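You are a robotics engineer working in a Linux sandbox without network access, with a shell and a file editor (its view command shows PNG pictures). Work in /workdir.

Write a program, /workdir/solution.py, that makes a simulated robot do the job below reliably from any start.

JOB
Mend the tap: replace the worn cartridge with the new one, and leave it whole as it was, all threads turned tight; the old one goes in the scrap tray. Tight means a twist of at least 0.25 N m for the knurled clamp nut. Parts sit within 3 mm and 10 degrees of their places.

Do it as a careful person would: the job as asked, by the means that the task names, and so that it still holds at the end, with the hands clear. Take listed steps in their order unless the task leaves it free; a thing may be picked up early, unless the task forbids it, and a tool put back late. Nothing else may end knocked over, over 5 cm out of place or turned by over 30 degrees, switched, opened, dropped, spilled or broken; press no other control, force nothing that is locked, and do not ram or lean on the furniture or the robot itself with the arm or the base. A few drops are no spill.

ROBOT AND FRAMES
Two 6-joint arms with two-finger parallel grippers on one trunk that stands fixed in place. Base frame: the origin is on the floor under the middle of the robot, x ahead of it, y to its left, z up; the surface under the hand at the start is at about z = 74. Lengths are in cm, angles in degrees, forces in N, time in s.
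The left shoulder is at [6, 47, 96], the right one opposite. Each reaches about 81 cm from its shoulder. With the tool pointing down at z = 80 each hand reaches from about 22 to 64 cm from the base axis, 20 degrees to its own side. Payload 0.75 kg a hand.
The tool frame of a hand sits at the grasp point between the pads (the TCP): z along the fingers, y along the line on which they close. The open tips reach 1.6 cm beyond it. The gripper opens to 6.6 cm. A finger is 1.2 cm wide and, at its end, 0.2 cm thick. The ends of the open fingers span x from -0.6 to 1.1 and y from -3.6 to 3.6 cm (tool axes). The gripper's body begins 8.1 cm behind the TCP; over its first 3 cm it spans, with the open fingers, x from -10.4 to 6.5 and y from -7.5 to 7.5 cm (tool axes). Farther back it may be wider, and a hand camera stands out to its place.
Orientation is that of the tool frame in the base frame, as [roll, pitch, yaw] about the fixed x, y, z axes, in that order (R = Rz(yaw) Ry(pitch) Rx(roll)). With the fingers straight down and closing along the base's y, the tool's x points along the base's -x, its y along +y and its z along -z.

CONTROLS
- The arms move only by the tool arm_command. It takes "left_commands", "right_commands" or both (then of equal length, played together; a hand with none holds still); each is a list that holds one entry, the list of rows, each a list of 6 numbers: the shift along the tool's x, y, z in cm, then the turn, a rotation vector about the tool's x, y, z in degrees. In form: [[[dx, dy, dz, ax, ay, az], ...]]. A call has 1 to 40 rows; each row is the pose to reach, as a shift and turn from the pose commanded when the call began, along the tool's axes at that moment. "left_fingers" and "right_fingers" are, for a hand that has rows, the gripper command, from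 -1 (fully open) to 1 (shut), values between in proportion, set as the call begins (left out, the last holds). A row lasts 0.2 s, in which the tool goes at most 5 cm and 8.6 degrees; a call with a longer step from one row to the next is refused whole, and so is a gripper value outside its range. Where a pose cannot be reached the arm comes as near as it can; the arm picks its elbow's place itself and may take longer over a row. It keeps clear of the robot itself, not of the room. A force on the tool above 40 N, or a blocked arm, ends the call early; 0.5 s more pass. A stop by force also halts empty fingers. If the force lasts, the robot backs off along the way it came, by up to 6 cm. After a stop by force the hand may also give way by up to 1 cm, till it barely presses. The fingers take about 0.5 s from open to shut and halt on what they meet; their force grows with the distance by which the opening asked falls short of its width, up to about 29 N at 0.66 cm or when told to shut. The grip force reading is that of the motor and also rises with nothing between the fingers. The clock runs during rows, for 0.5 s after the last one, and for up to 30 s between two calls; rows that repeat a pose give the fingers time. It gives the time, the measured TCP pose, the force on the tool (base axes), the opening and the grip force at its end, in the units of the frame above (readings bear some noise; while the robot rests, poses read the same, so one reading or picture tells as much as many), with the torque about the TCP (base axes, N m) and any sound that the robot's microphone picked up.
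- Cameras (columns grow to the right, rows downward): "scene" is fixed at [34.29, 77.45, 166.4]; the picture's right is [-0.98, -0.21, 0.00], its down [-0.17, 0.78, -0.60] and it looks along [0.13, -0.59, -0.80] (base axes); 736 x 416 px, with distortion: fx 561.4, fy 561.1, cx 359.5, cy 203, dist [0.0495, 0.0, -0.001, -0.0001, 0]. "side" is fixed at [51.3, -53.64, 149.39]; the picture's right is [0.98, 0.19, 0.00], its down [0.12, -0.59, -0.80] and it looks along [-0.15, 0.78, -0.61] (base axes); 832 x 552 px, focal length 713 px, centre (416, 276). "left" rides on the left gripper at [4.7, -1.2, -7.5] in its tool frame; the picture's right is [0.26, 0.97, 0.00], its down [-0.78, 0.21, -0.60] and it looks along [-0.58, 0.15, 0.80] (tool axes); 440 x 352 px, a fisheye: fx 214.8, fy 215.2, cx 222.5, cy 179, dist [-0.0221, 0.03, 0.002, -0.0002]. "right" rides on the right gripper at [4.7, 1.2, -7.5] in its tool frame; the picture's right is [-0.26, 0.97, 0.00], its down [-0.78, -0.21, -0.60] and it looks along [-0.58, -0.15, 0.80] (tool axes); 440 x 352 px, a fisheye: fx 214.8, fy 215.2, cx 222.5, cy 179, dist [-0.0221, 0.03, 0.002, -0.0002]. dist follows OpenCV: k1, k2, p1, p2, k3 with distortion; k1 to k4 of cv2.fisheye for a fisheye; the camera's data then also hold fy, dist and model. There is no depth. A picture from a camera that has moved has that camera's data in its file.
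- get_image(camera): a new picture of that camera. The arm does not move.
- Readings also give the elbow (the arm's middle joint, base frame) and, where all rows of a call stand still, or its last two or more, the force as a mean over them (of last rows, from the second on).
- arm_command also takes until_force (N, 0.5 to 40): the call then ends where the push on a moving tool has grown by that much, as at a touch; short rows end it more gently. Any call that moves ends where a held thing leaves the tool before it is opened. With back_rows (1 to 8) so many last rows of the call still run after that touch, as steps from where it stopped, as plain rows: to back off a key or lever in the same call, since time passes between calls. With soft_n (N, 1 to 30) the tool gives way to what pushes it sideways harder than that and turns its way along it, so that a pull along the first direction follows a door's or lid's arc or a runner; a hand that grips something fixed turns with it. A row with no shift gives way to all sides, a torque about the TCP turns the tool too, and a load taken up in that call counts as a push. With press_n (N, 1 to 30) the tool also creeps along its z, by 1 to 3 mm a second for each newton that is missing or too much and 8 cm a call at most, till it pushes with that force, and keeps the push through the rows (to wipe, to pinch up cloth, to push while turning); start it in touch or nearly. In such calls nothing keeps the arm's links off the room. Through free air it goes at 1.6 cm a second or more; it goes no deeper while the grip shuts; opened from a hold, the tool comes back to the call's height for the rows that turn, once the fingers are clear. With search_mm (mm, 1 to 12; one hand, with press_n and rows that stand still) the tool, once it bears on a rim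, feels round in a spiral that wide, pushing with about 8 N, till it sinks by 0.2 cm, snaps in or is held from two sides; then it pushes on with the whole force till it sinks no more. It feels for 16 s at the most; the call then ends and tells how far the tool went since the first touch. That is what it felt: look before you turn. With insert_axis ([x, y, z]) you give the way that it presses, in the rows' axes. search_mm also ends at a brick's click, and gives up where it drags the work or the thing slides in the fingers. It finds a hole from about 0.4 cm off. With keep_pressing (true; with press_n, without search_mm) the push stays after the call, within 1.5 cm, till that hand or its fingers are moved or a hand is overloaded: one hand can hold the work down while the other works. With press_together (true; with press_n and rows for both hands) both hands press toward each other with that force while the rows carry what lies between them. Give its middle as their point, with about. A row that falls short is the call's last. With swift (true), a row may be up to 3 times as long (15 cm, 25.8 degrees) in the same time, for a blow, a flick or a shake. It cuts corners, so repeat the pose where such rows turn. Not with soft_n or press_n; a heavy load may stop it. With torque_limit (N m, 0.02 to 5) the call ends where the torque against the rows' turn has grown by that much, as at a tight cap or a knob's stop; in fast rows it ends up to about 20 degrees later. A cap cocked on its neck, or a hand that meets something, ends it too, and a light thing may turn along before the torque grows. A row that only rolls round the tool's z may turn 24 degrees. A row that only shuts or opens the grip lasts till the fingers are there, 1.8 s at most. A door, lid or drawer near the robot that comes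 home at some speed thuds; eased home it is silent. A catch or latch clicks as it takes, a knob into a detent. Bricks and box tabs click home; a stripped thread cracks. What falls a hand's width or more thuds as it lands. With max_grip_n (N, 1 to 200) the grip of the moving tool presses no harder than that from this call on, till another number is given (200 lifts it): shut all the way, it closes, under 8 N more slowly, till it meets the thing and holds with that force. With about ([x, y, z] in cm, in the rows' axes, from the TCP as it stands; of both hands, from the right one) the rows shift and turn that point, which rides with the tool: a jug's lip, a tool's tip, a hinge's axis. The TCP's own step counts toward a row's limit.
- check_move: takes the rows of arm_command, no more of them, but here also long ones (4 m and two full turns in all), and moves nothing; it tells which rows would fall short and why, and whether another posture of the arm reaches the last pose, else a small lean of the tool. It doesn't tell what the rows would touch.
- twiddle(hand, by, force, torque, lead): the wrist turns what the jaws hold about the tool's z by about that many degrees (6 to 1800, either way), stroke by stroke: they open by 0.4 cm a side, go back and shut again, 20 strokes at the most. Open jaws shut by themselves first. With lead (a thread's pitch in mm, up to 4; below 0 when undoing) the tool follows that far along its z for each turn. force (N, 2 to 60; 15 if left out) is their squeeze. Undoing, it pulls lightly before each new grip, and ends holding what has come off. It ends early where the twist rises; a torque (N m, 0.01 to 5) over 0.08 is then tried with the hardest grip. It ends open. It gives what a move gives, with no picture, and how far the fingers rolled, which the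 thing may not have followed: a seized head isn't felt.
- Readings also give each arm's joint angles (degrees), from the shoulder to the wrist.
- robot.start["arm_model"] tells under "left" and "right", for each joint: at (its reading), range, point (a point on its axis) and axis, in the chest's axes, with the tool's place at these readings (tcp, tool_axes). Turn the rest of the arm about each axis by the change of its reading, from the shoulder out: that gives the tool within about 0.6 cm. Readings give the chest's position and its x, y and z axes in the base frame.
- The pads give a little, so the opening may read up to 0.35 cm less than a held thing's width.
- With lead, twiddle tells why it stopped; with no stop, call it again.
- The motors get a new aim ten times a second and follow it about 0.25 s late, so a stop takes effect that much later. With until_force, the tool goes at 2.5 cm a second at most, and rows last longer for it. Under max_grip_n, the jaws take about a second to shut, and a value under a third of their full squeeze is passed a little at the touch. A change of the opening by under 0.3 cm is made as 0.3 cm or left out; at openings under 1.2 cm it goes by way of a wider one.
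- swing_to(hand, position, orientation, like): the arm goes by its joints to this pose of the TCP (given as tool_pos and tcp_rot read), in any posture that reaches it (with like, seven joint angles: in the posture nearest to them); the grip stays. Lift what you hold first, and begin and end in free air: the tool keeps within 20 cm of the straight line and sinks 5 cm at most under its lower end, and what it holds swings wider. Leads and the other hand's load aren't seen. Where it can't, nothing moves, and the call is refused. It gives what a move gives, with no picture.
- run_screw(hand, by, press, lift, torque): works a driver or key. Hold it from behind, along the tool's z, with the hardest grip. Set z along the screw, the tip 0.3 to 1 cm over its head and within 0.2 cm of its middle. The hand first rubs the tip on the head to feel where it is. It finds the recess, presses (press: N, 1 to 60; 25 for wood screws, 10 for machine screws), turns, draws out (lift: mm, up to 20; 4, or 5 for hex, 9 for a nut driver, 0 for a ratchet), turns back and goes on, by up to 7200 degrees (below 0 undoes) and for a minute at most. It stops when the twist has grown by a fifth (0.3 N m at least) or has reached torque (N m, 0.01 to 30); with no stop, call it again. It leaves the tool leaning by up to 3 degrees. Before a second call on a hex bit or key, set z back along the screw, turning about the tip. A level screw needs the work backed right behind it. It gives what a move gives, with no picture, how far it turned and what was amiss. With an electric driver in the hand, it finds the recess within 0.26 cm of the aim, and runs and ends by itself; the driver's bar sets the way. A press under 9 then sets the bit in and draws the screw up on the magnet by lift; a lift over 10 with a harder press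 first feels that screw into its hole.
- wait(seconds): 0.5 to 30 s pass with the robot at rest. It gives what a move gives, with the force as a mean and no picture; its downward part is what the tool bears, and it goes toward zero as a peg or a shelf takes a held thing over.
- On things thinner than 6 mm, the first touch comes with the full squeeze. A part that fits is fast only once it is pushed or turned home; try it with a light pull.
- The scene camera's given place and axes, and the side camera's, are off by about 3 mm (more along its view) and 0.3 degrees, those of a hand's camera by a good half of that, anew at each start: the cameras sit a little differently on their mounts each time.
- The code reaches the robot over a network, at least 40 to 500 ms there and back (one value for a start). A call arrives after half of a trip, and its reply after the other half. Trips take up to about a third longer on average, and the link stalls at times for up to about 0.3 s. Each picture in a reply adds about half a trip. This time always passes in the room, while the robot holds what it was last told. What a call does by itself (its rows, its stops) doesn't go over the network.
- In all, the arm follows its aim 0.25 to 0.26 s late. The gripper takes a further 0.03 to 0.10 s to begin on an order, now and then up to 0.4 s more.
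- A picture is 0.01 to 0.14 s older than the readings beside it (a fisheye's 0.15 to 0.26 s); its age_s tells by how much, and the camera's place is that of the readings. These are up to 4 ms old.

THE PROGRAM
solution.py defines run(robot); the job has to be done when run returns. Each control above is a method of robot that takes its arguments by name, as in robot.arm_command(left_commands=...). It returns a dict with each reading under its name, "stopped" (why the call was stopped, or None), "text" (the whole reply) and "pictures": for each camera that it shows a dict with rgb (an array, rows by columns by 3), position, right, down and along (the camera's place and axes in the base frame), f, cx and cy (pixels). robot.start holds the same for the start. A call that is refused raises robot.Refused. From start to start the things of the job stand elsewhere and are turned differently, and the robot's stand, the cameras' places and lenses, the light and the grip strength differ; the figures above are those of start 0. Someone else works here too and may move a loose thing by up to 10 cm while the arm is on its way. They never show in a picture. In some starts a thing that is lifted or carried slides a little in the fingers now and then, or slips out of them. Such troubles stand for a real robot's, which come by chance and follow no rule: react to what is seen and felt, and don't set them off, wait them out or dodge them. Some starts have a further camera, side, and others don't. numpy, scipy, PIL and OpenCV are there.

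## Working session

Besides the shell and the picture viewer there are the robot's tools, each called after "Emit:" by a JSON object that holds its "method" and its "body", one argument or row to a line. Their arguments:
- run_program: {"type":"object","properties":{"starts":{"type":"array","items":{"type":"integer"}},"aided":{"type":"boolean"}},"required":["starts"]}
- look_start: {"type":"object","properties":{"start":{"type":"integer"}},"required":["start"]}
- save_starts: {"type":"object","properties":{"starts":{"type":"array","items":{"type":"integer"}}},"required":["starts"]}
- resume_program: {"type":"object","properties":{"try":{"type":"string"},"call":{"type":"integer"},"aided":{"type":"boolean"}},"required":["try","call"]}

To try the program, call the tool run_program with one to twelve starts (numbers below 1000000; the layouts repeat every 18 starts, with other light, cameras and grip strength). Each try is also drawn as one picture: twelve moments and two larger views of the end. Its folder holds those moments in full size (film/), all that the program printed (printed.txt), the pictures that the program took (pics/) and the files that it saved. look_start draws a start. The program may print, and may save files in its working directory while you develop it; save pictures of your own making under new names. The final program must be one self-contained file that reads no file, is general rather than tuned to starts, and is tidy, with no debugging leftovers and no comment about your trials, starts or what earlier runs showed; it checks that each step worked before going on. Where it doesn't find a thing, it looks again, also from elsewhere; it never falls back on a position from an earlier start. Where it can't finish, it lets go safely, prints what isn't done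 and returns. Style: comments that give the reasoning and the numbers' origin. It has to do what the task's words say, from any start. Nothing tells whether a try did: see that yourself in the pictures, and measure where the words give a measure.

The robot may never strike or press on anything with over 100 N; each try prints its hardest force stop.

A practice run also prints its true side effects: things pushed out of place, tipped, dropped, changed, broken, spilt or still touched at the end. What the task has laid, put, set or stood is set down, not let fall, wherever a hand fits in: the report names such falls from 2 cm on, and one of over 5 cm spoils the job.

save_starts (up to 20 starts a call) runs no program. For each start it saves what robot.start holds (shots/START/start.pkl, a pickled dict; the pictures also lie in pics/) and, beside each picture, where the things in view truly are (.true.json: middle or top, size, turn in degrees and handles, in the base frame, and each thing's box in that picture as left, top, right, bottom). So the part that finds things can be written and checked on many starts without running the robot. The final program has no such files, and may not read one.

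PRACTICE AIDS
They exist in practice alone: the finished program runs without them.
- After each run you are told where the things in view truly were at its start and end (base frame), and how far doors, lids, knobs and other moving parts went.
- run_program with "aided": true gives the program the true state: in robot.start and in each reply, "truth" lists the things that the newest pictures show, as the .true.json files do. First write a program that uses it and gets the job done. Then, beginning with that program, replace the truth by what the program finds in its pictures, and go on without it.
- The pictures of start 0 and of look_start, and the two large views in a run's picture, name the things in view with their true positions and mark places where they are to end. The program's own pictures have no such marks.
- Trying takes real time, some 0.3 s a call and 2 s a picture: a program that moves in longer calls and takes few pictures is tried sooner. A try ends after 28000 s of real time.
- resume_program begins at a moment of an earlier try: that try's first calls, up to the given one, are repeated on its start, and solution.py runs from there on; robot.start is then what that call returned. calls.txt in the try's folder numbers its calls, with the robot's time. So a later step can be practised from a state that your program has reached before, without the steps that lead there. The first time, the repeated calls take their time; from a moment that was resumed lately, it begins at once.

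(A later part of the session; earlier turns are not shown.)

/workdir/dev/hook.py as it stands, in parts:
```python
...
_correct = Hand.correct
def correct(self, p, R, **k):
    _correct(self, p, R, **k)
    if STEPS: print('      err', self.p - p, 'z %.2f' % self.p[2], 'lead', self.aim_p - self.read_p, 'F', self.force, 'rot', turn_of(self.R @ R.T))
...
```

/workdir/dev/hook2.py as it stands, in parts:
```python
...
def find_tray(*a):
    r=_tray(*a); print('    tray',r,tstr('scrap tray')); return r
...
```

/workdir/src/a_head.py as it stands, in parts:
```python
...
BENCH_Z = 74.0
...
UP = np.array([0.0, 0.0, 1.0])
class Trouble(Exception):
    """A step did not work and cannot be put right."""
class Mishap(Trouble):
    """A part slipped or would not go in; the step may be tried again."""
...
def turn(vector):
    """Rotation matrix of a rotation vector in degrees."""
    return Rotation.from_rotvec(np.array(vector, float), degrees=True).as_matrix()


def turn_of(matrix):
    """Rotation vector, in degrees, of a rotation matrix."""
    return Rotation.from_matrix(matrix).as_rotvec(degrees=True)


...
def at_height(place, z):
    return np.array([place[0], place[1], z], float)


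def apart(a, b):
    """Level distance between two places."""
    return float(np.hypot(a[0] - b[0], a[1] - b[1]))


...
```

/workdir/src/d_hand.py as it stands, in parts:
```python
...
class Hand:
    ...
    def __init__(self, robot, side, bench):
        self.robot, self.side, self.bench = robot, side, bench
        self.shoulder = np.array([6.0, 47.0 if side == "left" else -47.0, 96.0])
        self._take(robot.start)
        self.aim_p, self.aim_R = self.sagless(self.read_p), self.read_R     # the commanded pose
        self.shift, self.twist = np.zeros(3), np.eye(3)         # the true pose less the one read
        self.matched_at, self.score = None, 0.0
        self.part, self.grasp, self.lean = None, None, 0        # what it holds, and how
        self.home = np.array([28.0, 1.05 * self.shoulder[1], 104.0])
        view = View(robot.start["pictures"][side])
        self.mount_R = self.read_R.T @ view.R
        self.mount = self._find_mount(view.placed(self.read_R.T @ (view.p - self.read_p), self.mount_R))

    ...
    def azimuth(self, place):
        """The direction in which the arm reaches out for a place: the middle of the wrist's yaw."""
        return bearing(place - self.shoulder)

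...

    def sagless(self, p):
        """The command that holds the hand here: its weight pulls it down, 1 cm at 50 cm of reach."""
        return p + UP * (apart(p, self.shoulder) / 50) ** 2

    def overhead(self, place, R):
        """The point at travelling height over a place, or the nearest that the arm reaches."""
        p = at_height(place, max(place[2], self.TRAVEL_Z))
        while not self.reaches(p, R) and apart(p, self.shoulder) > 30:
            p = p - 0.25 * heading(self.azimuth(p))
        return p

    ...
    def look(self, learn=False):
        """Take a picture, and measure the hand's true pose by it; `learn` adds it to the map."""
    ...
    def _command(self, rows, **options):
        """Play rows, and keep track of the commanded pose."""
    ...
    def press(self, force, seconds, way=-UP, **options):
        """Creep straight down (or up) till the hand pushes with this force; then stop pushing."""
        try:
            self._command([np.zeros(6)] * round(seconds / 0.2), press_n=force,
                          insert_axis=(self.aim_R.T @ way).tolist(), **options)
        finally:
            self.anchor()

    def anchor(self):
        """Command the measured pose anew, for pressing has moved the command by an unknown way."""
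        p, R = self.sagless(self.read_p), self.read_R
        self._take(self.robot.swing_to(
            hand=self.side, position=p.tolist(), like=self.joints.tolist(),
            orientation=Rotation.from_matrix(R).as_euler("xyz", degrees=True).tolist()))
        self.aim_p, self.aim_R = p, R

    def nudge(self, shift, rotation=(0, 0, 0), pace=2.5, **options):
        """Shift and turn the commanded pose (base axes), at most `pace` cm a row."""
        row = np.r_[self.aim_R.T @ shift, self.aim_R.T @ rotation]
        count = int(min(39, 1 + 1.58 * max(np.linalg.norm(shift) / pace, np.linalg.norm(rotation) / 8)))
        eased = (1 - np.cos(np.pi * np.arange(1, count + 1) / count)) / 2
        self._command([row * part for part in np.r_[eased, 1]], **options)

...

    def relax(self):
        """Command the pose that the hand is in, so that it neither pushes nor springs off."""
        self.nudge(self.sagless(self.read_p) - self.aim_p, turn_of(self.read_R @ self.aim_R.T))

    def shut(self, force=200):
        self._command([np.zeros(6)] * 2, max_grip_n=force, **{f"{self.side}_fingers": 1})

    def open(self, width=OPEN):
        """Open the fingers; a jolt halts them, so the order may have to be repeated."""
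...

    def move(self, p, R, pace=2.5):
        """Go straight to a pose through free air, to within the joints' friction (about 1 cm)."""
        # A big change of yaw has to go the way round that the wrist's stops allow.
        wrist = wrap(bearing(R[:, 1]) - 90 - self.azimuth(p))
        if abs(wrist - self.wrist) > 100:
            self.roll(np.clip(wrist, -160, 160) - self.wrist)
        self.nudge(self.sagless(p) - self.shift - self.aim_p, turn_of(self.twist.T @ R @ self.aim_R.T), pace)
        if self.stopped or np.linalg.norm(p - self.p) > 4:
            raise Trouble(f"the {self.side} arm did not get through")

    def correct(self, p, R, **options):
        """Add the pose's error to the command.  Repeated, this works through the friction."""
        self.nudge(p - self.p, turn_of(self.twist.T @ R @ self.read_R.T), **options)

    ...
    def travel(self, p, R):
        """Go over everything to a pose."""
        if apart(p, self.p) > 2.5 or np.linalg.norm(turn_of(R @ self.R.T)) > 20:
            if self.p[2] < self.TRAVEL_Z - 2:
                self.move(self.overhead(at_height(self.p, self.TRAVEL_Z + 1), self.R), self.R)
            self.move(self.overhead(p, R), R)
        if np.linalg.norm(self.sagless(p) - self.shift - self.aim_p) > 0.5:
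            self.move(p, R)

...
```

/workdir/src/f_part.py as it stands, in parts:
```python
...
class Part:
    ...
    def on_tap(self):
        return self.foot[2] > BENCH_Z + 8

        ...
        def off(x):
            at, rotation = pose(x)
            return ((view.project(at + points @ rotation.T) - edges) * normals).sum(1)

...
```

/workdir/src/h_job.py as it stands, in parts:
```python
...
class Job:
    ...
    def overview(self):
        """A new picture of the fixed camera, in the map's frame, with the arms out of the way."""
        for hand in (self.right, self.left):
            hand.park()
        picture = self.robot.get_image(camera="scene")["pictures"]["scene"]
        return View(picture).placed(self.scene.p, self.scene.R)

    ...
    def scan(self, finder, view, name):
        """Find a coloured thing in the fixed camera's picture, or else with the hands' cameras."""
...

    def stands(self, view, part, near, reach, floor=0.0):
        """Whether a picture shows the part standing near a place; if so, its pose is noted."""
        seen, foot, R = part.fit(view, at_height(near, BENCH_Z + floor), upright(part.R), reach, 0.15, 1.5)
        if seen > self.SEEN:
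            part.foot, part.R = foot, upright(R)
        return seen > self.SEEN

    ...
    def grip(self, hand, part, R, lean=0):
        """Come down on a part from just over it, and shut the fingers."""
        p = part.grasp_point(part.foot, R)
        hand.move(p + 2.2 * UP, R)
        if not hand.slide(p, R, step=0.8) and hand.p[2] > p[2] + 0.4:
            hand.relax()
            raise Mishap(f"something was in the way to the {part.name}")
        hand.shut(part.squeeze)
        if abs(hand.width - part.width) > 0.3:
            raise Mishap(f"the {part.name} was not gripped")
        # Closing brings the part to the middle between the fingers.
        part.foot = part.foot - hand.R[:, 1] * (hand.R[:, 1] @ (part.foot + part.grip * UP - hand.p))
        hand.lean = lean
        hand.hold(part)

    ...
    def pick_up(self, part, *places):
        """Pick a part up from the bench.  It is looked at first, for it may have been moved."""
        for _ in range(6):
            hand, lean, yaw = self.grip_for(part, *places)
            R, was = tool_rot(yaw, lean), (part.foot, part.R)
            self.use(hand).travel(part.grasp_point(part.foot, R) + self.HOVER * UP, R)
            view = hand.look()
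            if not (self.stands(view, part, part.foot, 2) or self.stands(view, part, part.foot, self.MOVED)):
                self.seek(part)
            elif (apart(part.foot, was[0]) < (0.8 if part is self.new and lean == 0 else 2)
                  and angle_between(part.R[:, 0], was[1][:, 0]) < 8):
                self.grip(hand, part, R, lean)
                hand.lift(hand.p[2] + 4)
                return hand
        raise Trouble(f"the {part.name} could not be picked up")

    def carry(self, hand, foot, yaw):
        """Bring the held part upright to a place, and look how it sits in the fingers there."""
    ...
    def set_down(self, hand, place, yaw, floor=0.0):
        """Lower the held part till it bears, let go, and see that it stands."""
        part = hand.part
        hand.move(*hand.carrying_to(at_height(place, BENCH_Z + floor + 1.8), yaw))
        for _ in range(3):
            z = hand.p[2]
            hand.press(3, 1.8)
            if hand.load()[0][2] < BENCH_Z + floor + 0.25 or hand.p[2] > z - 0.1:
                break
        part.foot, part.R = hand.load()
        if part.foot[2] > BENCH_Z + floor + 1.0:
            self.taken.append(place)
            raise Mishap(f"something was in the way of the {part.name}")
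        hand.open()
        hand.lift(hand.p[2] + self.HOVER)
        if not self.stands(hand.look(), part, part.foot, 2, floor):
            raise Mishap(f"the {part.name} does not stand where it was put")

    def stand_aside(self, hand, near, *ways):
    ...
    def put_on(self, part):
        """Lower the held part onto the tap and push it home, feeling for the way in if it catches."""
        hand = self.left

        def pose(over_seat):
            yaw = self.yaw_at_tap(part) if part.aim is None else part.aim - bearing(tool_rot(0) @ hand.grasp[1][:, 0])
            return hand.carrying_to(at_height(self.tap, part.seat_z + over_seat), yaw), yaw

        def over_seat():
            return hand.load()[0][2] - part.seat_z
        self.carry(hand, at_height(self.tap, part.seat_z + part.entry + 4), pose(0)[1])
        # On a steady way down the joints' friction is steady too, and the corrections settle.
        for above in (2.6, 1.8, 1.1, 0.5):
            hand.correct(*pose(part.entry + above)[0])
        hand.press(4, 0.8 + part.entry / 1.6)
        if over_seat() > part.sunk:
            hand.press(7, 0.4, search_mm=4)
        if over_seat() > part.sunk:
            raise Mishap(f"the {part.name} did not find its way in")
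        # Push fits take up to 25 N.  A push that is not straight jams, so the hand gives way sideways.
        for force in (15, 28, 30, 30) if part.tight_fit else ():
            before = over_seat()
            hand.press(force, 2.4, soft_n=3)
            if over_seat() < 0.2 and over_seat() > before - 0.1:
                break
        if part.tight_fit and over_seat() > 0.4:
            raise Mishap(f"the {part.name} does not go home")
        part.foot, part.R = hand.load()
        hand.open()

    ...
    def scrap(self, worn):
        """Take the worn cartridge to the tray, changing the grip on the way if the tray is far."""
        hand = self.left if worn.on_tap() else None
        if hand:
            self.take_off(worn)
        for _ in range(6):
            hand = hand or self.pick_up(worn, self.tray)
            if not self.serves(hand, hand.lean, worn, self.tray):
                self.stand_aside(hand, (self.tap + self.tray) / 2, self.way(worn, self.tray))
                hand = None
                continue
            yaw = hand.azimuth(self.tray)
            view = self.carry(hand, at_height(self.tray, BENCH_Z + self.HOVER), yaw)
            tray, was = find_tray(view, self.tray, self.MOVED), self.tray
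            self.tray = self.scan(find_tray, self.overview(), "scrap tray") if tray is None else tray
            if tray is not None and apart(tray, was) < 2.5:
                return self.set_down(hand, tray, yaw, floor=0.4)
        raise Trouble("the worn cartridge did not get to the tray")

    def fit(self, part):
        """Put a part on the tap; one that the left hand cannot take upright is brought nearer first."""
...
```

View /workdir/runs/024_start0/film.png

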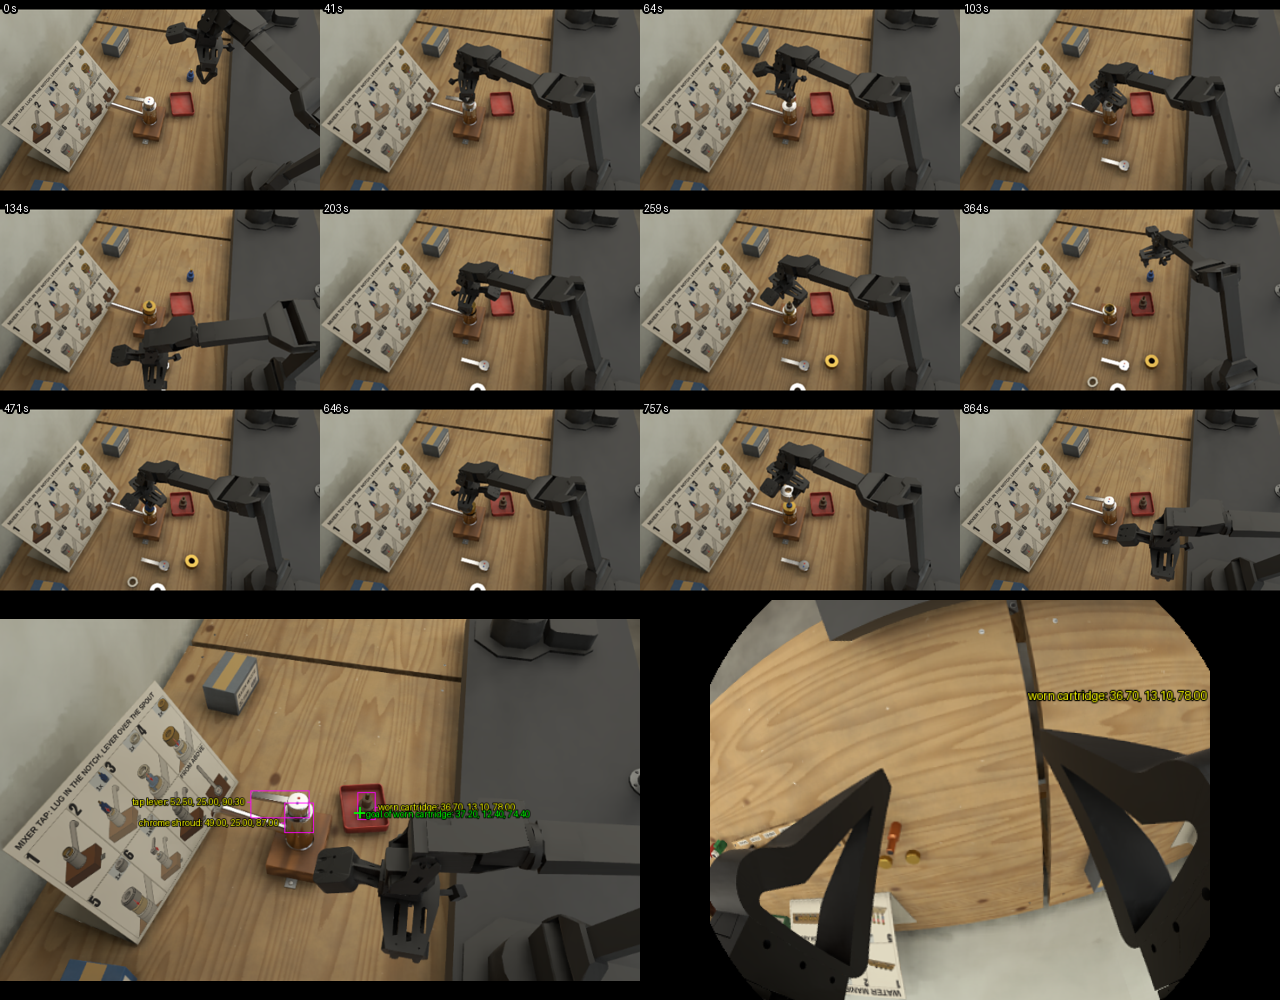

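```bash
cd /workdir && head -n -22 runs/024*/printed.txt | cut -c1-165
```

```text
> survey n 0 t 0 wall 0
    tray [36.77 11.7  74.  ] T [37.2, 12.4] y-74 t0 z74.0
> take_off lever n 17 t 42 wall 53
    fit 5 lever q 0.78 [48.55 24.29 88.75] d [ 0.04  0.04 -0.15] tilt 0.3 yaw -0.3 T [52.6, 25.0] y-90 t0 z88.9
    grip left 0 calls 6 w 4.08 j6 23 held [ 0.28 -0.01  2.  ] F [0.1 1.2 4.9]
    press 30 up  4s d [-0.24  0.06  4.09] F [ 0.6 -0.7 -4.4] | anchored d [-0.3   0.18  0.14] F [-5.8  2.8 -1.6] foot [47.85 24.6  93.15] w 4.08
> stand_aside lever n 29 t 64 wall 82
    fit 6 lever q 0.87 [43.05 41.84 93.38] d [ 0.17  0.02 -0.18] tilt 1.0 yaw 0.0 T [46.9, 42.7] y-90 t2 z93.2
    fit 6 lever q 0.91 [42.97 41.86 93.43] d [ 0.1   0.04 -0.13] tilt 2.5 yaw 0.0 T [46.9, 42.7] y-90 t2 z93.2
> set_down lever n 31 t 67 wall 90
    press 3   4s d [-0.08  0.   -1.16] F [ 0.6 -0.1  0.2] | anchored d [-0.21  0.01 -0.02] F [ 2.3  0.1 -1.9] foot [39.59 42.17 74.96] w 4.08
    press 3   4s d [ 0.01  0.01 -0.76] F [ 0.3 -0.4  1.7] | anchored d [-0.27  0.03 -0.07] F [ 1.5 -0.1 -1.8] foot [39.31 42.22 74.13] w 4.08
    fit 7 lever q 0.73 [39.07 41.71 73.95] d [-0.24 -0.51 -0.05] tilt 0.3 yaw -3.9 T [43.0, 42.4] y-93 t0 z74.0
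> take_off shroud n 39 t 83 wall 116
    fit 8 shroud q 0.71 [48.49 24.33 84.97] d [-0.01  0.09 -0.13] tilt 0.7 yaw 0.0 T [49.0, 25.0] y-90 t0 z85.1
    grip left 0 calls 6 w 5.47 j6 85 held [ 0.24 -0.01  2.25] F [ 2.2 -0.2  3.6]
    press 30 up  4s d [-0.31  0.09  4.34] F [ 0.1 -0.6 -2.6] | anchored d [-0.38  0.17  0.11] F [-5.8  2.2 -0.5] foot [47.67 24.57 89.56] w 5.47
> stand_aside shroud n 51 t 107 wall 145
    fit 9 shroud q 0.74 [42.82 52.02 93.28] d [-0.    0.01 -0.03] tilt 3.7 yaw -53.1 T [43.4, 53.1] y-143 t4 z93.1
    fit 9 shroud q 0.78 [42.81 52.01 93.28] d [-0.    0.   -0.03] tilt 3.7 yaw -53.1 T [43.4, 53.1] y-143 t4 z93.1
> set_down shroud n 54 t 113 wall 159
    press 3   4s d [-0.03  0.03 -1.22] F [-0.6  0.   2.2] | anchored d [-0.26 -0.08 -0.01] F [ 1.2  0.1 -1.5] foot [39.52 51.82 75.01] w 5.47
    press 3   4s d [ 0.07  0.04 -0.83] F [ 0.9 -0.2  2.2] | anchored d [-0.26 -0.06 -0.02] F [ 1.9  1.  -1.4] foot [39.31 51.8  74.17] w 5.47
    fit 10 shroud q 0.80 [39.45 51.62 74.  ] d [ 0.14 -0.18 -0.  ] tilt 0.1 yaw -53.3 T [39.8, 52.7] y-145 t0 z74.0
> take_off clamp nut n 62 t 130 wall 184
    fit 11 clamp nu q 0.73 [48.47 24.28 85.51] d [-0.04  0.03  0.01] tilt 0.4 yaw 0.0 T [49.0, 25.0] y-90 t0 z85.5
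    roll 320.0 -> 319.5 Mz -0.02 p [48.48 24.23 87.69] F [ 2.2 -0.6  7.9] w 4.9
    roll 320.0 -> 319.1 Mz -0.08 p [48.42 24.28 87.56] F [1.4 0.3 5.1] w 4.9
    roll 320.0 -> 319.4 Mz -0.08 p [48.31 24.36 87.53] F [-1.5  2.4  3.2] w 4.92
    roll 320.0 -> 319.1 Mz -0.04 p [48.38 24.29 87.61] F [2.3 0.3 3.7] w 4.9
    roll 320.0 -> 319.4 Mz -0.02 p [48.35 24.3  87.64] F [0.3 1.3 1.5] w 4.85
    press 8 up  4s d [-0.34  0.12  1.03] F [ 1.9 -0.7 -4. ] | anchored d [-0.09  0.03  0.16] F [ 2.5 -1.1 -2.2] foot [48.03 24.41 87.29] w 4.85
    press 30 up  4s d [-0.27  0.11  4.58] F [ 0.5 -0.8 -3.4] | anchored d [-0.31  0.14  0.21] F [-4.2  2.1 -2.2] foot [47.37 24.7  92.07] w 4.85
> stand_aside clamp nut n 95 t 216 wall 297
    fit 13 clamp nu q 0.94 [32.94 37.27 93.7 ] d [-0.07  0.11 -0.  ] tilt 0.9 yaw -157.0 T [33.3, 38.1] y-90 t0 z93.7
    fit 13 clamp nu q 0.92 [32.94 37.27 93.7 ] d [-0.06  0.12 -0.  ] tilt 0.8 yaw -157.0 T [33.3, 38.1] y-90 t0 z93.7
> set_down clamp nut n 100 t 225 wall 314
    press 3   4s d [-0.01 -0.01 -0.67] F [0.  0.8 1.8] | anchored d [-0.18  0.04 -0.01] F [-0.1  0.  -1.5] foot [29.74 38.2  75.36] w 4.85
    press 3   4s d [ 0.02  0.01 -0.47] F [ 0.  -0.5  0.9] | anchored d [-0.12  0.03  0.  ] F [ 0.3 -0.3 -1.5] foot [29.63 38.25 74.89] w 4.85
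    press 3   4s d [-0.04  0.04 -0.46] F [0.9 0.3 1.3] | anchored d [-0.14  0.03  0.  ] F [ 0.4 -0.7 -2.2] foot [29.44 38.32 74.43] w 4.85
    fit 14 clamp nu q 0.96 [29.2  37.75 73.99] d [-0.24 -0.57 -0.01] tilt 0.0 yaw -156.1 T [29.5, 38.7] y-91 t0 z74.0
> take_off pressure ring n 110 t 246 wall 346
    fit 15 pressure q 0.74 [48.38 24.31 86.69] d [-0.13  0.06  0.09] tilt 0.5 yaw -0.0 T [48.9, 25.0] y-91 t1 z86.6
    grip left 0 calls 6 w 3.7 j6 85 held [ 0.2  -0.01  1.54] F [-1.4  0.8  2.1]
    press 30 up  4s d [-0.18  0.04  4.53] F [ 1.2 -0.6 -2.9] | anchored d [-0.25  0.12  0.26] F [-4.6  1.8 -0.6] foot [47.91 24.48 91.39] w 3.7
> stand_aside pressure ring n 122 t 271 wall 371
    fit 16 pressure q 0.77 [52.68 49.74 94.68] d [ 0.1   0.03 -0.05] tilt 2.3 yaw -57.1 T [53.1, 50.7] y-148 t2 z94.7
    fit 16 pressure q 0.80 [52.71 49.74 94.65] d [ 0.14  0.03 -0.08] tilt 1.0 yaw -57.1 T [53.1, 50.7] y-148 t2 z94.7
> set_down pressure ring n 125 t 277 wall 384
    press 3   4s d [ 0.02  0.04 -1.46] F [ 0.5 -1.   1.9] | anchored d [-0.32 -0.06  0.01] F [ 1.9  0.  -1. ] foot [49.5  49.76 74.87] w 3.7
    press 3   4s d [ 0.05  0.02 -0.89] F [-0.3 -0.1  1.5] | anchored d [-0.33 -0.04 -0.02] F [ 1.2  0.7 -0.1] foot [49.2  49.74 73.96] w 3.7
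    fit 17 pressure q 0.86 [49.23 49.57 73.97] d [ 0.03 -0.17 -0.03] tilt 0.0 yaw -57.4 T [49.6, 50.6] y-150 t0 z74.0
> scrap worn cartridge n 133 t 294 wall 407
> take_off worn cartridge n 133 t 294 wall 407
    fit 18 worn car q 0.75 [48.44 24.29 83.47] d [-0.06  0.04  0.17] tilt 1.1 yaw -0.0 T [48.8, 25.0] y-90 t2 z83.3
    grip left 0 calls 6 w 2.05 j6 85 held [0.39 0.   5.24] F [ 0.7 -0.3  3.5]
    press 30 up  4s d [-0.29  0.09  4.17] F [ 0.  -0.3 -3.3] | anchored d [-0.32  0.14  0.16] F [-5.7  2.6 -1.6] foot [47.55 24.63 87.64] w 2.05
    fit 19 worn car q 0.62 [37.05 11.54 80.61] d [ 0.04 -0.08 -0.04] tilt 1.6 yaw -111.2 T [37.5, 12.5] y160 t2 z80.5
    fit 19 worn car q 0.68 [37.19 11.36 80.67] d [ 0.17 -0.26  0.02] tilt 3.7 yaw -111.2 T [37.5, 12.5] y160 t2 z80.5
    tray [36.81 11.73 74.  ] T [37.2, 12.4] y-74 t0 z74.0
> set_down worn cartridge n 149 t 328 wall 451
    press 3   4s d [ 0.05 -0.04 -1.46] F [ 1.1 -0.1  1.8] | anchored d [-0.3   0.34 -0.12] F [-0.5  0.3 -1.9] foot [36.35 12.3  75.05] w 2.08
    press 3   4s d [ 0.22 -0.24 -0.59] F [-1.4  1.6  9. ] | anchored d [-0.2   0.2   0.02] F [-0.2 -0.2  1.7] foot [36.37 12.26 74.48] w 2.08
    fit 20 worn car q 0.81 [36.24 12.28 74.42] d [-0.13  0.02  0.02] tilt 0.3 yaw -110.8 T [36.7, 13.1] y160 t0 z74.4
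> read_notch n 157 t 343 wall 470
    fit 21  q 0.70 [48.55 24.22 85.06] d [ 0.04 -0.03 -0.04] tilt 0.0 yaw 0.0 
    mark 179.8 clarity 14.3
> pick_up new cartridge n 161 t 352 wall 480
    fit 22 new cart q 0.67 [35.15 -4.8  74.  ] d [ 0.15 -0.8  -0.  ] tilt 0.4 yaw 0.0 T [35.6, -4.1] y40 t0 z74.0
    grip left 15 calls 6 w 2.05 j6 -4 held [ 1.27 -0.01  5.08] F [-3.9  6.   1.7]
> stand_aside new cartridge n 173 t 377 wall 503
    fit 23 new cart q 0.60 [29.57 -0.24 90.01] d [0.02 0.02 0.06] tilt 1.7 yaw -2.9 T [30.0, 0.3] y37 t2 z89.9
    fit 23 new cart q 0.69 [29.43 -0.03 90.17] d [-0.12  0.23  0.22] tilt 2.1 yaw -2.9 T [30.0, 0.3] y37 t2 z89.9
> set_down new cartridge n 176 t 382 wall 512
    press 3   4s d [ 0.02  0.01 -1.86] F [ 0.8 -0.1  1.4] | anchored d [-0.25  0.4  -0.15] F [ 0.5 -1.3 -1.3] foot [27.67  2.89 74.4 ] w 2.05
    press 3   4s d [ 0.22 -0.32 -0.38] F [-0.8  0.6  8. ] | anchored d [-0.15  0.22  0.  ] F [ 0.4 -2.4  2.7] foot [27.75  2.77 74.02] w 2.05
    fit 24 new cart q 0.68 [27.33  2.69 73.98] d [-0.42 -0.08 -0.02] tilt 0.5 yaw -3.4 T [27.8, 3.3] y36 t0 z74.0
> pick_up new cartridge n 184 t 397 wall 532
> read_lug n 184 t 397 wall 532
    fit 25 new cart q 0.66 [27.3   2.79 73.99] d [-0.03  0.1  -0.01] tilt 0.8 yaw -3.4 T [27.8, 3.3] y36 t0 z74.0
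    mark -54.4 clarity 56.5
    fit 26 new cart q 0.68 [27.27  2.76 74.01] d [-0.03 -0.03  0.01] tilt 0.3 yaw -54.4 T [27.8, 3.3] y36 t0 z74.0
    grip left 0 calls 6 w 2.05 j6 -112 held [0.31 0.05 4.99] F [-1.   4.5  1.6]
> put_on new cartridge n 200 t 427 wall 558
    fit 27 new cart q 0.65 [48.07 24.05 90.96] d [-0.06 -0.11  0.02] tilt 2.9 yaw -179.2 T [48.5, 24.7] y-88 t2 z90.9
    fit 27 new cart q 0.63 [48.05 24.07 91.02] d [-0.08 -0.1   0.08] tilt 3.4 yaw -179.2 T [48.5, 24.7] y-88 t2 z90.9
    press 4   5s d [-0.03  0.09 -0.95] F [0.9 0.3 3.5] | anchored d [-0.2   0.11  0.12] F [-2.   0.3 -0.3] foot [48.4  24.37 86.34] w 2.05
    press 7  {'search_mm': 4} 20s d [ 0.21 -0.02 -2.21] F [ 8.9 -3.   6.5] | anchored d [-0.1  -0.01  0.05] F [ 1.8 -1.1 -6.7] foot [48.51 24.3  84.18] w 2.05
    press 15  {'soft_n': 3} 4s d [ 0.19 -0.04 -0.27] F [-4.3  3.7 16.5] | anchored d [-0.1   0.03  0.  ] F [ 0.8 -0.9 -6.3] foot [48.5  24.31 83.91] w 2.05
    press 28  {'soft_n': 3} 4s d [ 0.11 -0.12 -0.81] F [-8.2  3.7 25. ] | anchored d [-0.02 -0.01  0.05] F [ 0.9 -1.2 -2.9] foot [48.52 24.19 83.16] w 2.08
    press 30  {'soft_n': 3} 4s d [ 0.02  0.04 -0.05] F [-5.9  3.  23. ] | anchored d [-0.08 -0.03  0.04] F [ 0.9 -1.3 -4.9] foot [48.46 24.2  83.15] w 2.08
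> check_seat new cartridge n 220 t 487 wall 643
    fit 28 new cart q 0.73 [48.55 24.22 83.43] d [-0.   -0.    0.28] tilt 0.8 yaw 178.3 T [48.9, 25.0] y-90 t1 z83.3
> pick_up pressure ring n 222 t 489 wall 646
    fit 29 pressure q 0.87 [49.21 49.57 73.98] d [-0.02 -0.   -0.02] tilt 0.0 yaw -57.4 T [49.6, 50.6] y-150 t0 z74.0
    grip left 0 calls 6 w 0.0 j6 -6 held None F [-1.3  0.1  0.6]
the pressure ring was not gripped; trying again
> recover pressure ring n 232 t 511 wall 665
> pick_up pressure ring n 234 t 515 wall 668
    fit 30 pressure q 0.23 [51.2  51.43 74.01] d [1.98 1.86 0.01] tilt 0.0 yaw -57.4 T [53.9, 56.1] y-148 t0 z74.0
    fit 30 pressure q 0.90 [53.48 55.06 73.99] d [ 4.27  5.49 -0.01] tilt 0.1 yaw -57.4 T [53.9, 56.1] y-148 t0 z74.0
    fit 31 pressure q 0.82 [53.43 55.05 73.98] d [-0.05 -0.   -0.02] tilt 0.1 yaw -57.4 T [53.9, 56.1] y-148 t0 z74.0
    grip left 0 calls 6 w 3.67 j6 -5 held [ 0.34 -0.01  1.82] F [-1.6 -0.8  0.8]
> put_on pressure ring n 247 t 537 wall 690
    fit 32 pressure q 0.88 [48.51 24.83 93.38] d [-0.02  0.03 -0.02] tilt 1.5 yaw -3.9 T [49.0, 25.5] y-95 t1 z93.5
    fit 32 pressure q 0.90 [48.52 24.85 93.36] d [-0.    0.05 -0.04] tilt 3.1 yaw -4.0 T [49.0, 25.5] y-95 t1 z93.5
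    press 4   4s d [ 0.01  0.03 -1.02] F [ 1.2 -0.2  5.3] | anchored d [-0.19  0.11  0.07] F [-1.1 -0.2 -1.7] foot [48.35 24.31 88.63] w 3.67
    press 7  {'search_mm': 4} 20s d [ 0.05 -0.02 -2.34] F [-4.1  3.2  9.6] | anchored d [-0.04  0.05  0.13] F [ 1.5 -0.9 -2.5] foot [48.39 24.34 86.42] w 3.67
> check_seat pressure ring n 260 t 580 wall 764
    fit 33 pressure q 0.75 [48.38 24.28 86.7 ] d [-0.17  0.06  0.28] tilt 0.5 yaw -5.5 T [48.9, 25.0] y-97 t1 z86.6
> pick_up clamp nut n 262 t 582 wall 768
    fit 34 clamp nu q 0.93 [29.2 37.8 74. ] d [ 0.    0.06 -0.  ] tilt 0.0 yaw -156.1 T [29.5, 38.7] y-91 t0 z74.0
    grip left 0 calls 6 w 4.85 j6 -8 held [ 0.18 -0.    2.09] F [-1.   0.1  3. ]
> put_on clamp nut n 273 t 604 wall 788
    fit 35 clamp nu q 0.96 [48.32 24.58 91.9 ] d [-0.03 -0.03  0.02] tilt 1.1 yaw -70.8 T [48.8, 25.2] y-5 t2 z91.9
    fit 35 clamp nu q 0.97 [48.31 24.56 91.91] d [-0.03 -0.06  0.04] tilt 0.8 yaw -70.8 T [48.8, 25.2] y-5 t2 z91.9
    press 4   4s d [-0.08  0.06 -2.11] F [-0.1  0.7  2. ] | anchored d [-0.05  0.02  0.04] F [ 1.4 -1.1 -2.2] foot [48.5  24.35 86.06] w 4.85
> check_seat clamp nut n 284 t 626 wall 824
    fit 36 clamp nu q 0.71 [48.54 24.33 86.05] d [-0.    0.11 -0.01] tilt 0.8 yaw -72.4 T [49.0, 25.0] y-7 t0 z86.1
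> screw_on n 286 t 628 wall 827
    roll -315.0 -> -314.4 Mz 0.06 p [48.57 24.46 87.86] F [-1.3  0.4  3.3] w 4.88
    roll -319.6 -> -319.0 Mz 0.07 p [48.59 24.44 87.59] F [-0.7  0.6 -0.7] w 4.9
    roll -319.5 -> -318.9 Mz 0.05 p [48.53 24.44 87.45] F [-2.   1.6  3.9] w 4.95
    roll -320.0 -> -319.5 Mz 0.05 p [48.53 24.44 87.27] F [ 2.1 -0.6  4.9] w 4.95
   STOP 311 stopped in row 15 (left hand): the torque grew by the amount asked
    roll -320.0 -> -194.7 Mz -0.26 p [48.53 24.36 87.18] F [ 0.8  0.3 -0.6] w 4.97
    roll -3.0 -> 0.0 Mz 0.36 p [48.44 24.48 87.32] F [  2.6  -1.7 -12.8] w 4.9
    roll -1.4 -> -1.4 Mz 0.39 p [48.43 24.52 87.33] F [ 1.9 -1.8 -7.8] w 4.92
    roll -1.2 -> -1.5 Mz 0.39 p [48.41 24.55 87.34] F [ 1.2 -1.  -9.8] w 4.92
    roll -1.2 -> -0.4 Mz 0.45 p [48.41 24.56 87.34] F [ 3.7 -2.4 -6.6] w 4.92
    roll -1.0 -> -1.5 Mz 0.48 p [48.42 24.58 87.35] F [ 1.6 -2.3 -3.9] w 4.92
    roll -1.0 -> -2.2 Mz 0.21 p [48.38 24.65 87.35] F [-0.5 -0.3 -7.5] w 4.9
    roll -2.3 -> -1.7 Mz 0.31 p [48.38 24.71 87.36] F [ 1.6 -1.2 -4.5] w 4.88
    roll -1.7 -> -1.7 Mz 0.35 p [48.38 24.73 87.37] F [ 0.9 -0.4 -6. ] w 4.85
    roll -1.5 -> -1.3 Mz 0.41 p [48.39 24.73 87.38] F [-1.2 -0.1 -6. ] w 4.85
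    roll -1.1 -> -0.7 Mz 0.35 p [48.39 24.73 87.38] F [ 3.4 -1.5 -4.8] w 4.85
    roll -1.5 -> -1.5 Mz 0.42 p [48.39 24.73 87.39] F [ 0.5 -1.3 -5.9] w 4.85
    roll -1.1 -> -1.0 Mz 0.43 p [48.39 24.73 87.4 ] F [ 1.4 -0.5 -5.1] w 4.85
    roll -1.0 -> -0.9 Mz 0.5 p [48.39 24.73 87.41] F [ 0.7 -1.9 -4.3] w 4.85
    roll -1.0 -> -0.7 Mz 0.46 p [48.39 24.73 87.41] F [ 0.7 -0.3 -6.2] w 4.85
    roll -1.0 -> -1.1 Mz 0.49 p [48.39 24.74 87.4 ] F [-1.4  0.2 -6.2] w 4.85
    roll -1.0 -> -0.6 Mz 0.54 p [48.4  24.73 87.41] F [-0.9  0.2 -5.3] w 4.85
> check_seat clamp nut n 331 t 724 wall 987
    fit 38 clamp nu q 0.71 [48.55 24.18 85.54] d [-0.   -0.04 -0.52] tilt 0.4 yaw -72.4 T [49.0, 25.0] y-27 t0 z85.5
> pick_up shroud n 333 t 726 wall 990
    fit 39 shroud q 0.68 [39.43 51.64 74.02] d [-0.02  0.02  0.02] tilt 0.1 yaw -53.3 T [39.8, 52.7] y-145 t0 z74.0
    grip left 0 calls 6 w 5.45 j6 -6 held [0.12 0.01 2.34] F [-1.5  0.5  3.5]
> put_on shroud n 344 t 748 wall 1012
    fit 40 shroud q 0.71 [48.72 24.5  93.21] d [-0.06 -0.12 -0.  ] tilt 2.0 yaw 4.5 T [49.2, 25.3] y-87 t2 z93.2
```

```bash
cd /workdir && cp -r src dev/src_v2 && python3 - <<'E'
p='src/d_hand.py'; s=open(p).read()
def rep(a,b):
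    global s
    assert a in s, a
    s=s.replace(a,b)
rep("self.aim_p, self.aim_R = self.sagless(self.read_p), self.read_R     # the commanded pose","self.aim_p, self.aim_R = self.sagless(self.read_p, self.read_R)     # the commanded pose")
a=s.index("    def sagless("); b=s.index("    def overhead(")
s=s[:a]+'''    def sagless(self, p, R):
        """The command that holds a pose: the arm's weight bends the shoulder, 1.3 degrees at 50 cm."""
        raised = turn(np.cross(p - self.shoulder, UP) * 1.3 / 50)
        return self.shoulder + raised @ (p - self.shoulder), raised @ R

'''+s[b:]
rep("p, R = self.sagless(self.read_p), self.read_R","p, R = self.sagless(self.read_p, self.read_R)")
a=s.index("    def relax("); b=s.index("    def shut(")
s=s[:a]+'''    def aim_at(self, p, R):
        """Command a pose as it is, without regard to where the hand has got to."""
        p, R = self.sagless(p - self.shift, self.twist.T @ R)
        self.nudge(p - self.aim_p, turn_of(R @ self.aim_R.T))

    def relax(self):
        """Command the pose that the hand is in, so that it neither pushes nor springs off."""
        self.aim_at(self.p, self.R)

'''+s[b:]
rep("def move(self, p, R, pace=2.5):","def move(self, p, R):")
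rep("self.nudge(self.sagless(p) - self.shift - self.aim_p, turn_of(self.twist.T @ R @ self.aim_R.T), pace)","self.aim_at(p, R)")
rep('''    def nudge(self, shift, rotation=(0, 0, 0), pace=2.5, **options):
        """Shift and turn the commanded pose (base axes), at most `pace` cm a row."""''','''    def nudge(self, shift, rotation=(0, 0, 0)):
        """Shift and turn the commanded pose (base axes), at most 2.5 cm and 8 degrees a row."""''')
rep("np.linalg.norm(shift) / pace,","np.linalg.norm(shift) / 2.5,")
rep("self._command([row * part for part in np.r_[eased, 1]], **options)","self._command([row * part for part in np.r_[eased, 1]])")
rep("def correct(self, p, R, **options):","def correct(self, p, R):")
rep("turn_of(self.twist.T @ R @ self.read_R.T), **options)","turn_of(self.twist.T @ R @ self.read_R.T))")
rep('''            self.move(self.overhead(p, R), R)
        if np.linalg.norm(self.sagless(p) - self.shift - self.aim_p) > 0.5:
            self.move(p, R)''','''            if np.linalg.norm(self.overhead(p, R) - p) > 0.5:
                self.move(self.overhead(p, R), R)
        self.move(p, R)''')
open(p,'w').write(s)

p='src/h_job.py'; s=open(p).read()
rep('''        hand.shut(part.squeeze)
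        if abs(hand.width - part.width) > 0.3:
            raise Mishap(f"the {part.name} was not gripped")
        # Closing''','''        # Fingers that shut on a part that somebody has just moved would knock it over.
        if not part.on_tap() and part.fit(hand.look(), part.foot, part.R, 0.3, 0.15, 1.5)[0] < self.SEEN - 0.1:
            raise Mishap(f"the {part.name} is not between the fingers")
        hand.shut(part.squeeze)
        if abs(hand.width - part.width) > 0.3:
            raise Mishap(f"the {part.name} was not gripped")
        # Closing''')
rep("            hand.press(3, 1.8)\n","            hand.press(3, 3.2)\n")
rep('''        if not self.stands(hand.look(), part, part.foot, 2, floor):
            raise Mishap(f"the {part.name} does not stand where it was put")
''','''        view = hand.look()
        if not self.stands(view, part, part.foot, 2, floor):
            raise Mishap(f"the {part.name} does not stand where it was put")
        return view
''')
rep('''        for force in (15, 28, 30, 30) if part.tight_fit else ():
            before = over_seat()
            hand.press(force, 2.4, soft_n=3)
            if over_seat() < 0.2 and over_seat() > before - 0.1:
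                break
        if part.tight_fit and over_seat() > 0.4:
            raise Mishap(f"the {part.name} does not go home")
''','''        # At 30 N the arm bends by 0.2 cm, so a part that is home reads that much under its seat.
        if part.tight_fit:
            hand.press(15, 2.0, soft_n=3)
            for _ in range(3):
                before = over_seat()
                hand.press(30, 2.6, soft_n=3)
                if over_seat() < -0.3 or before - 0.15 < over_seat() < 0.2:
                    break
            if over_seat() > 0.4:
                raise Mishap(f"the {part.name} does not go home")
''')
a=s.index("            yaw = hand.azimuth(self.tray)\n"); b=s.index('        raise Trouble("the worn cartridge did not get to the tray")')
s=s[:a]+'''            yaw, was = hand.azimuth(self.tray), self.tray
            self.follow_tray(self.carry(hand, at_height(self.tray, BENCH_Z + self.HOVER), yaw))
            if apart(self.tray, was) < 2.5:
                self.follow_tray(self.set_down(hand, self.tray, yaw, floor=0.4))
                if apart(self.tray, worn.foot) < 3.5:       # the tray is 10 cm wide, the cartridge 3.5
                    return
                hand = None
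'''+s[b:]
rep('''    def stands(self, view''','''    def follow_tray(self, view):
        """Note where the tray is now, for somebody may have moved it."""
        tray = find_tray(view, self.tray, self.MOVED)
        self.tray = self.scan(find_tray, self.overview(), "scrap tray") if tray is None else tray

    def stands(self, view''')
open(p,'w').write(s)
E
sed -i 's/^def correct(self, p, R, \*\*k):/def correct(self, p, R, **k):/' dev/hook.py; dev/mk.sh hook.py hook2.py
```

```text
1615 ../solution.py
```

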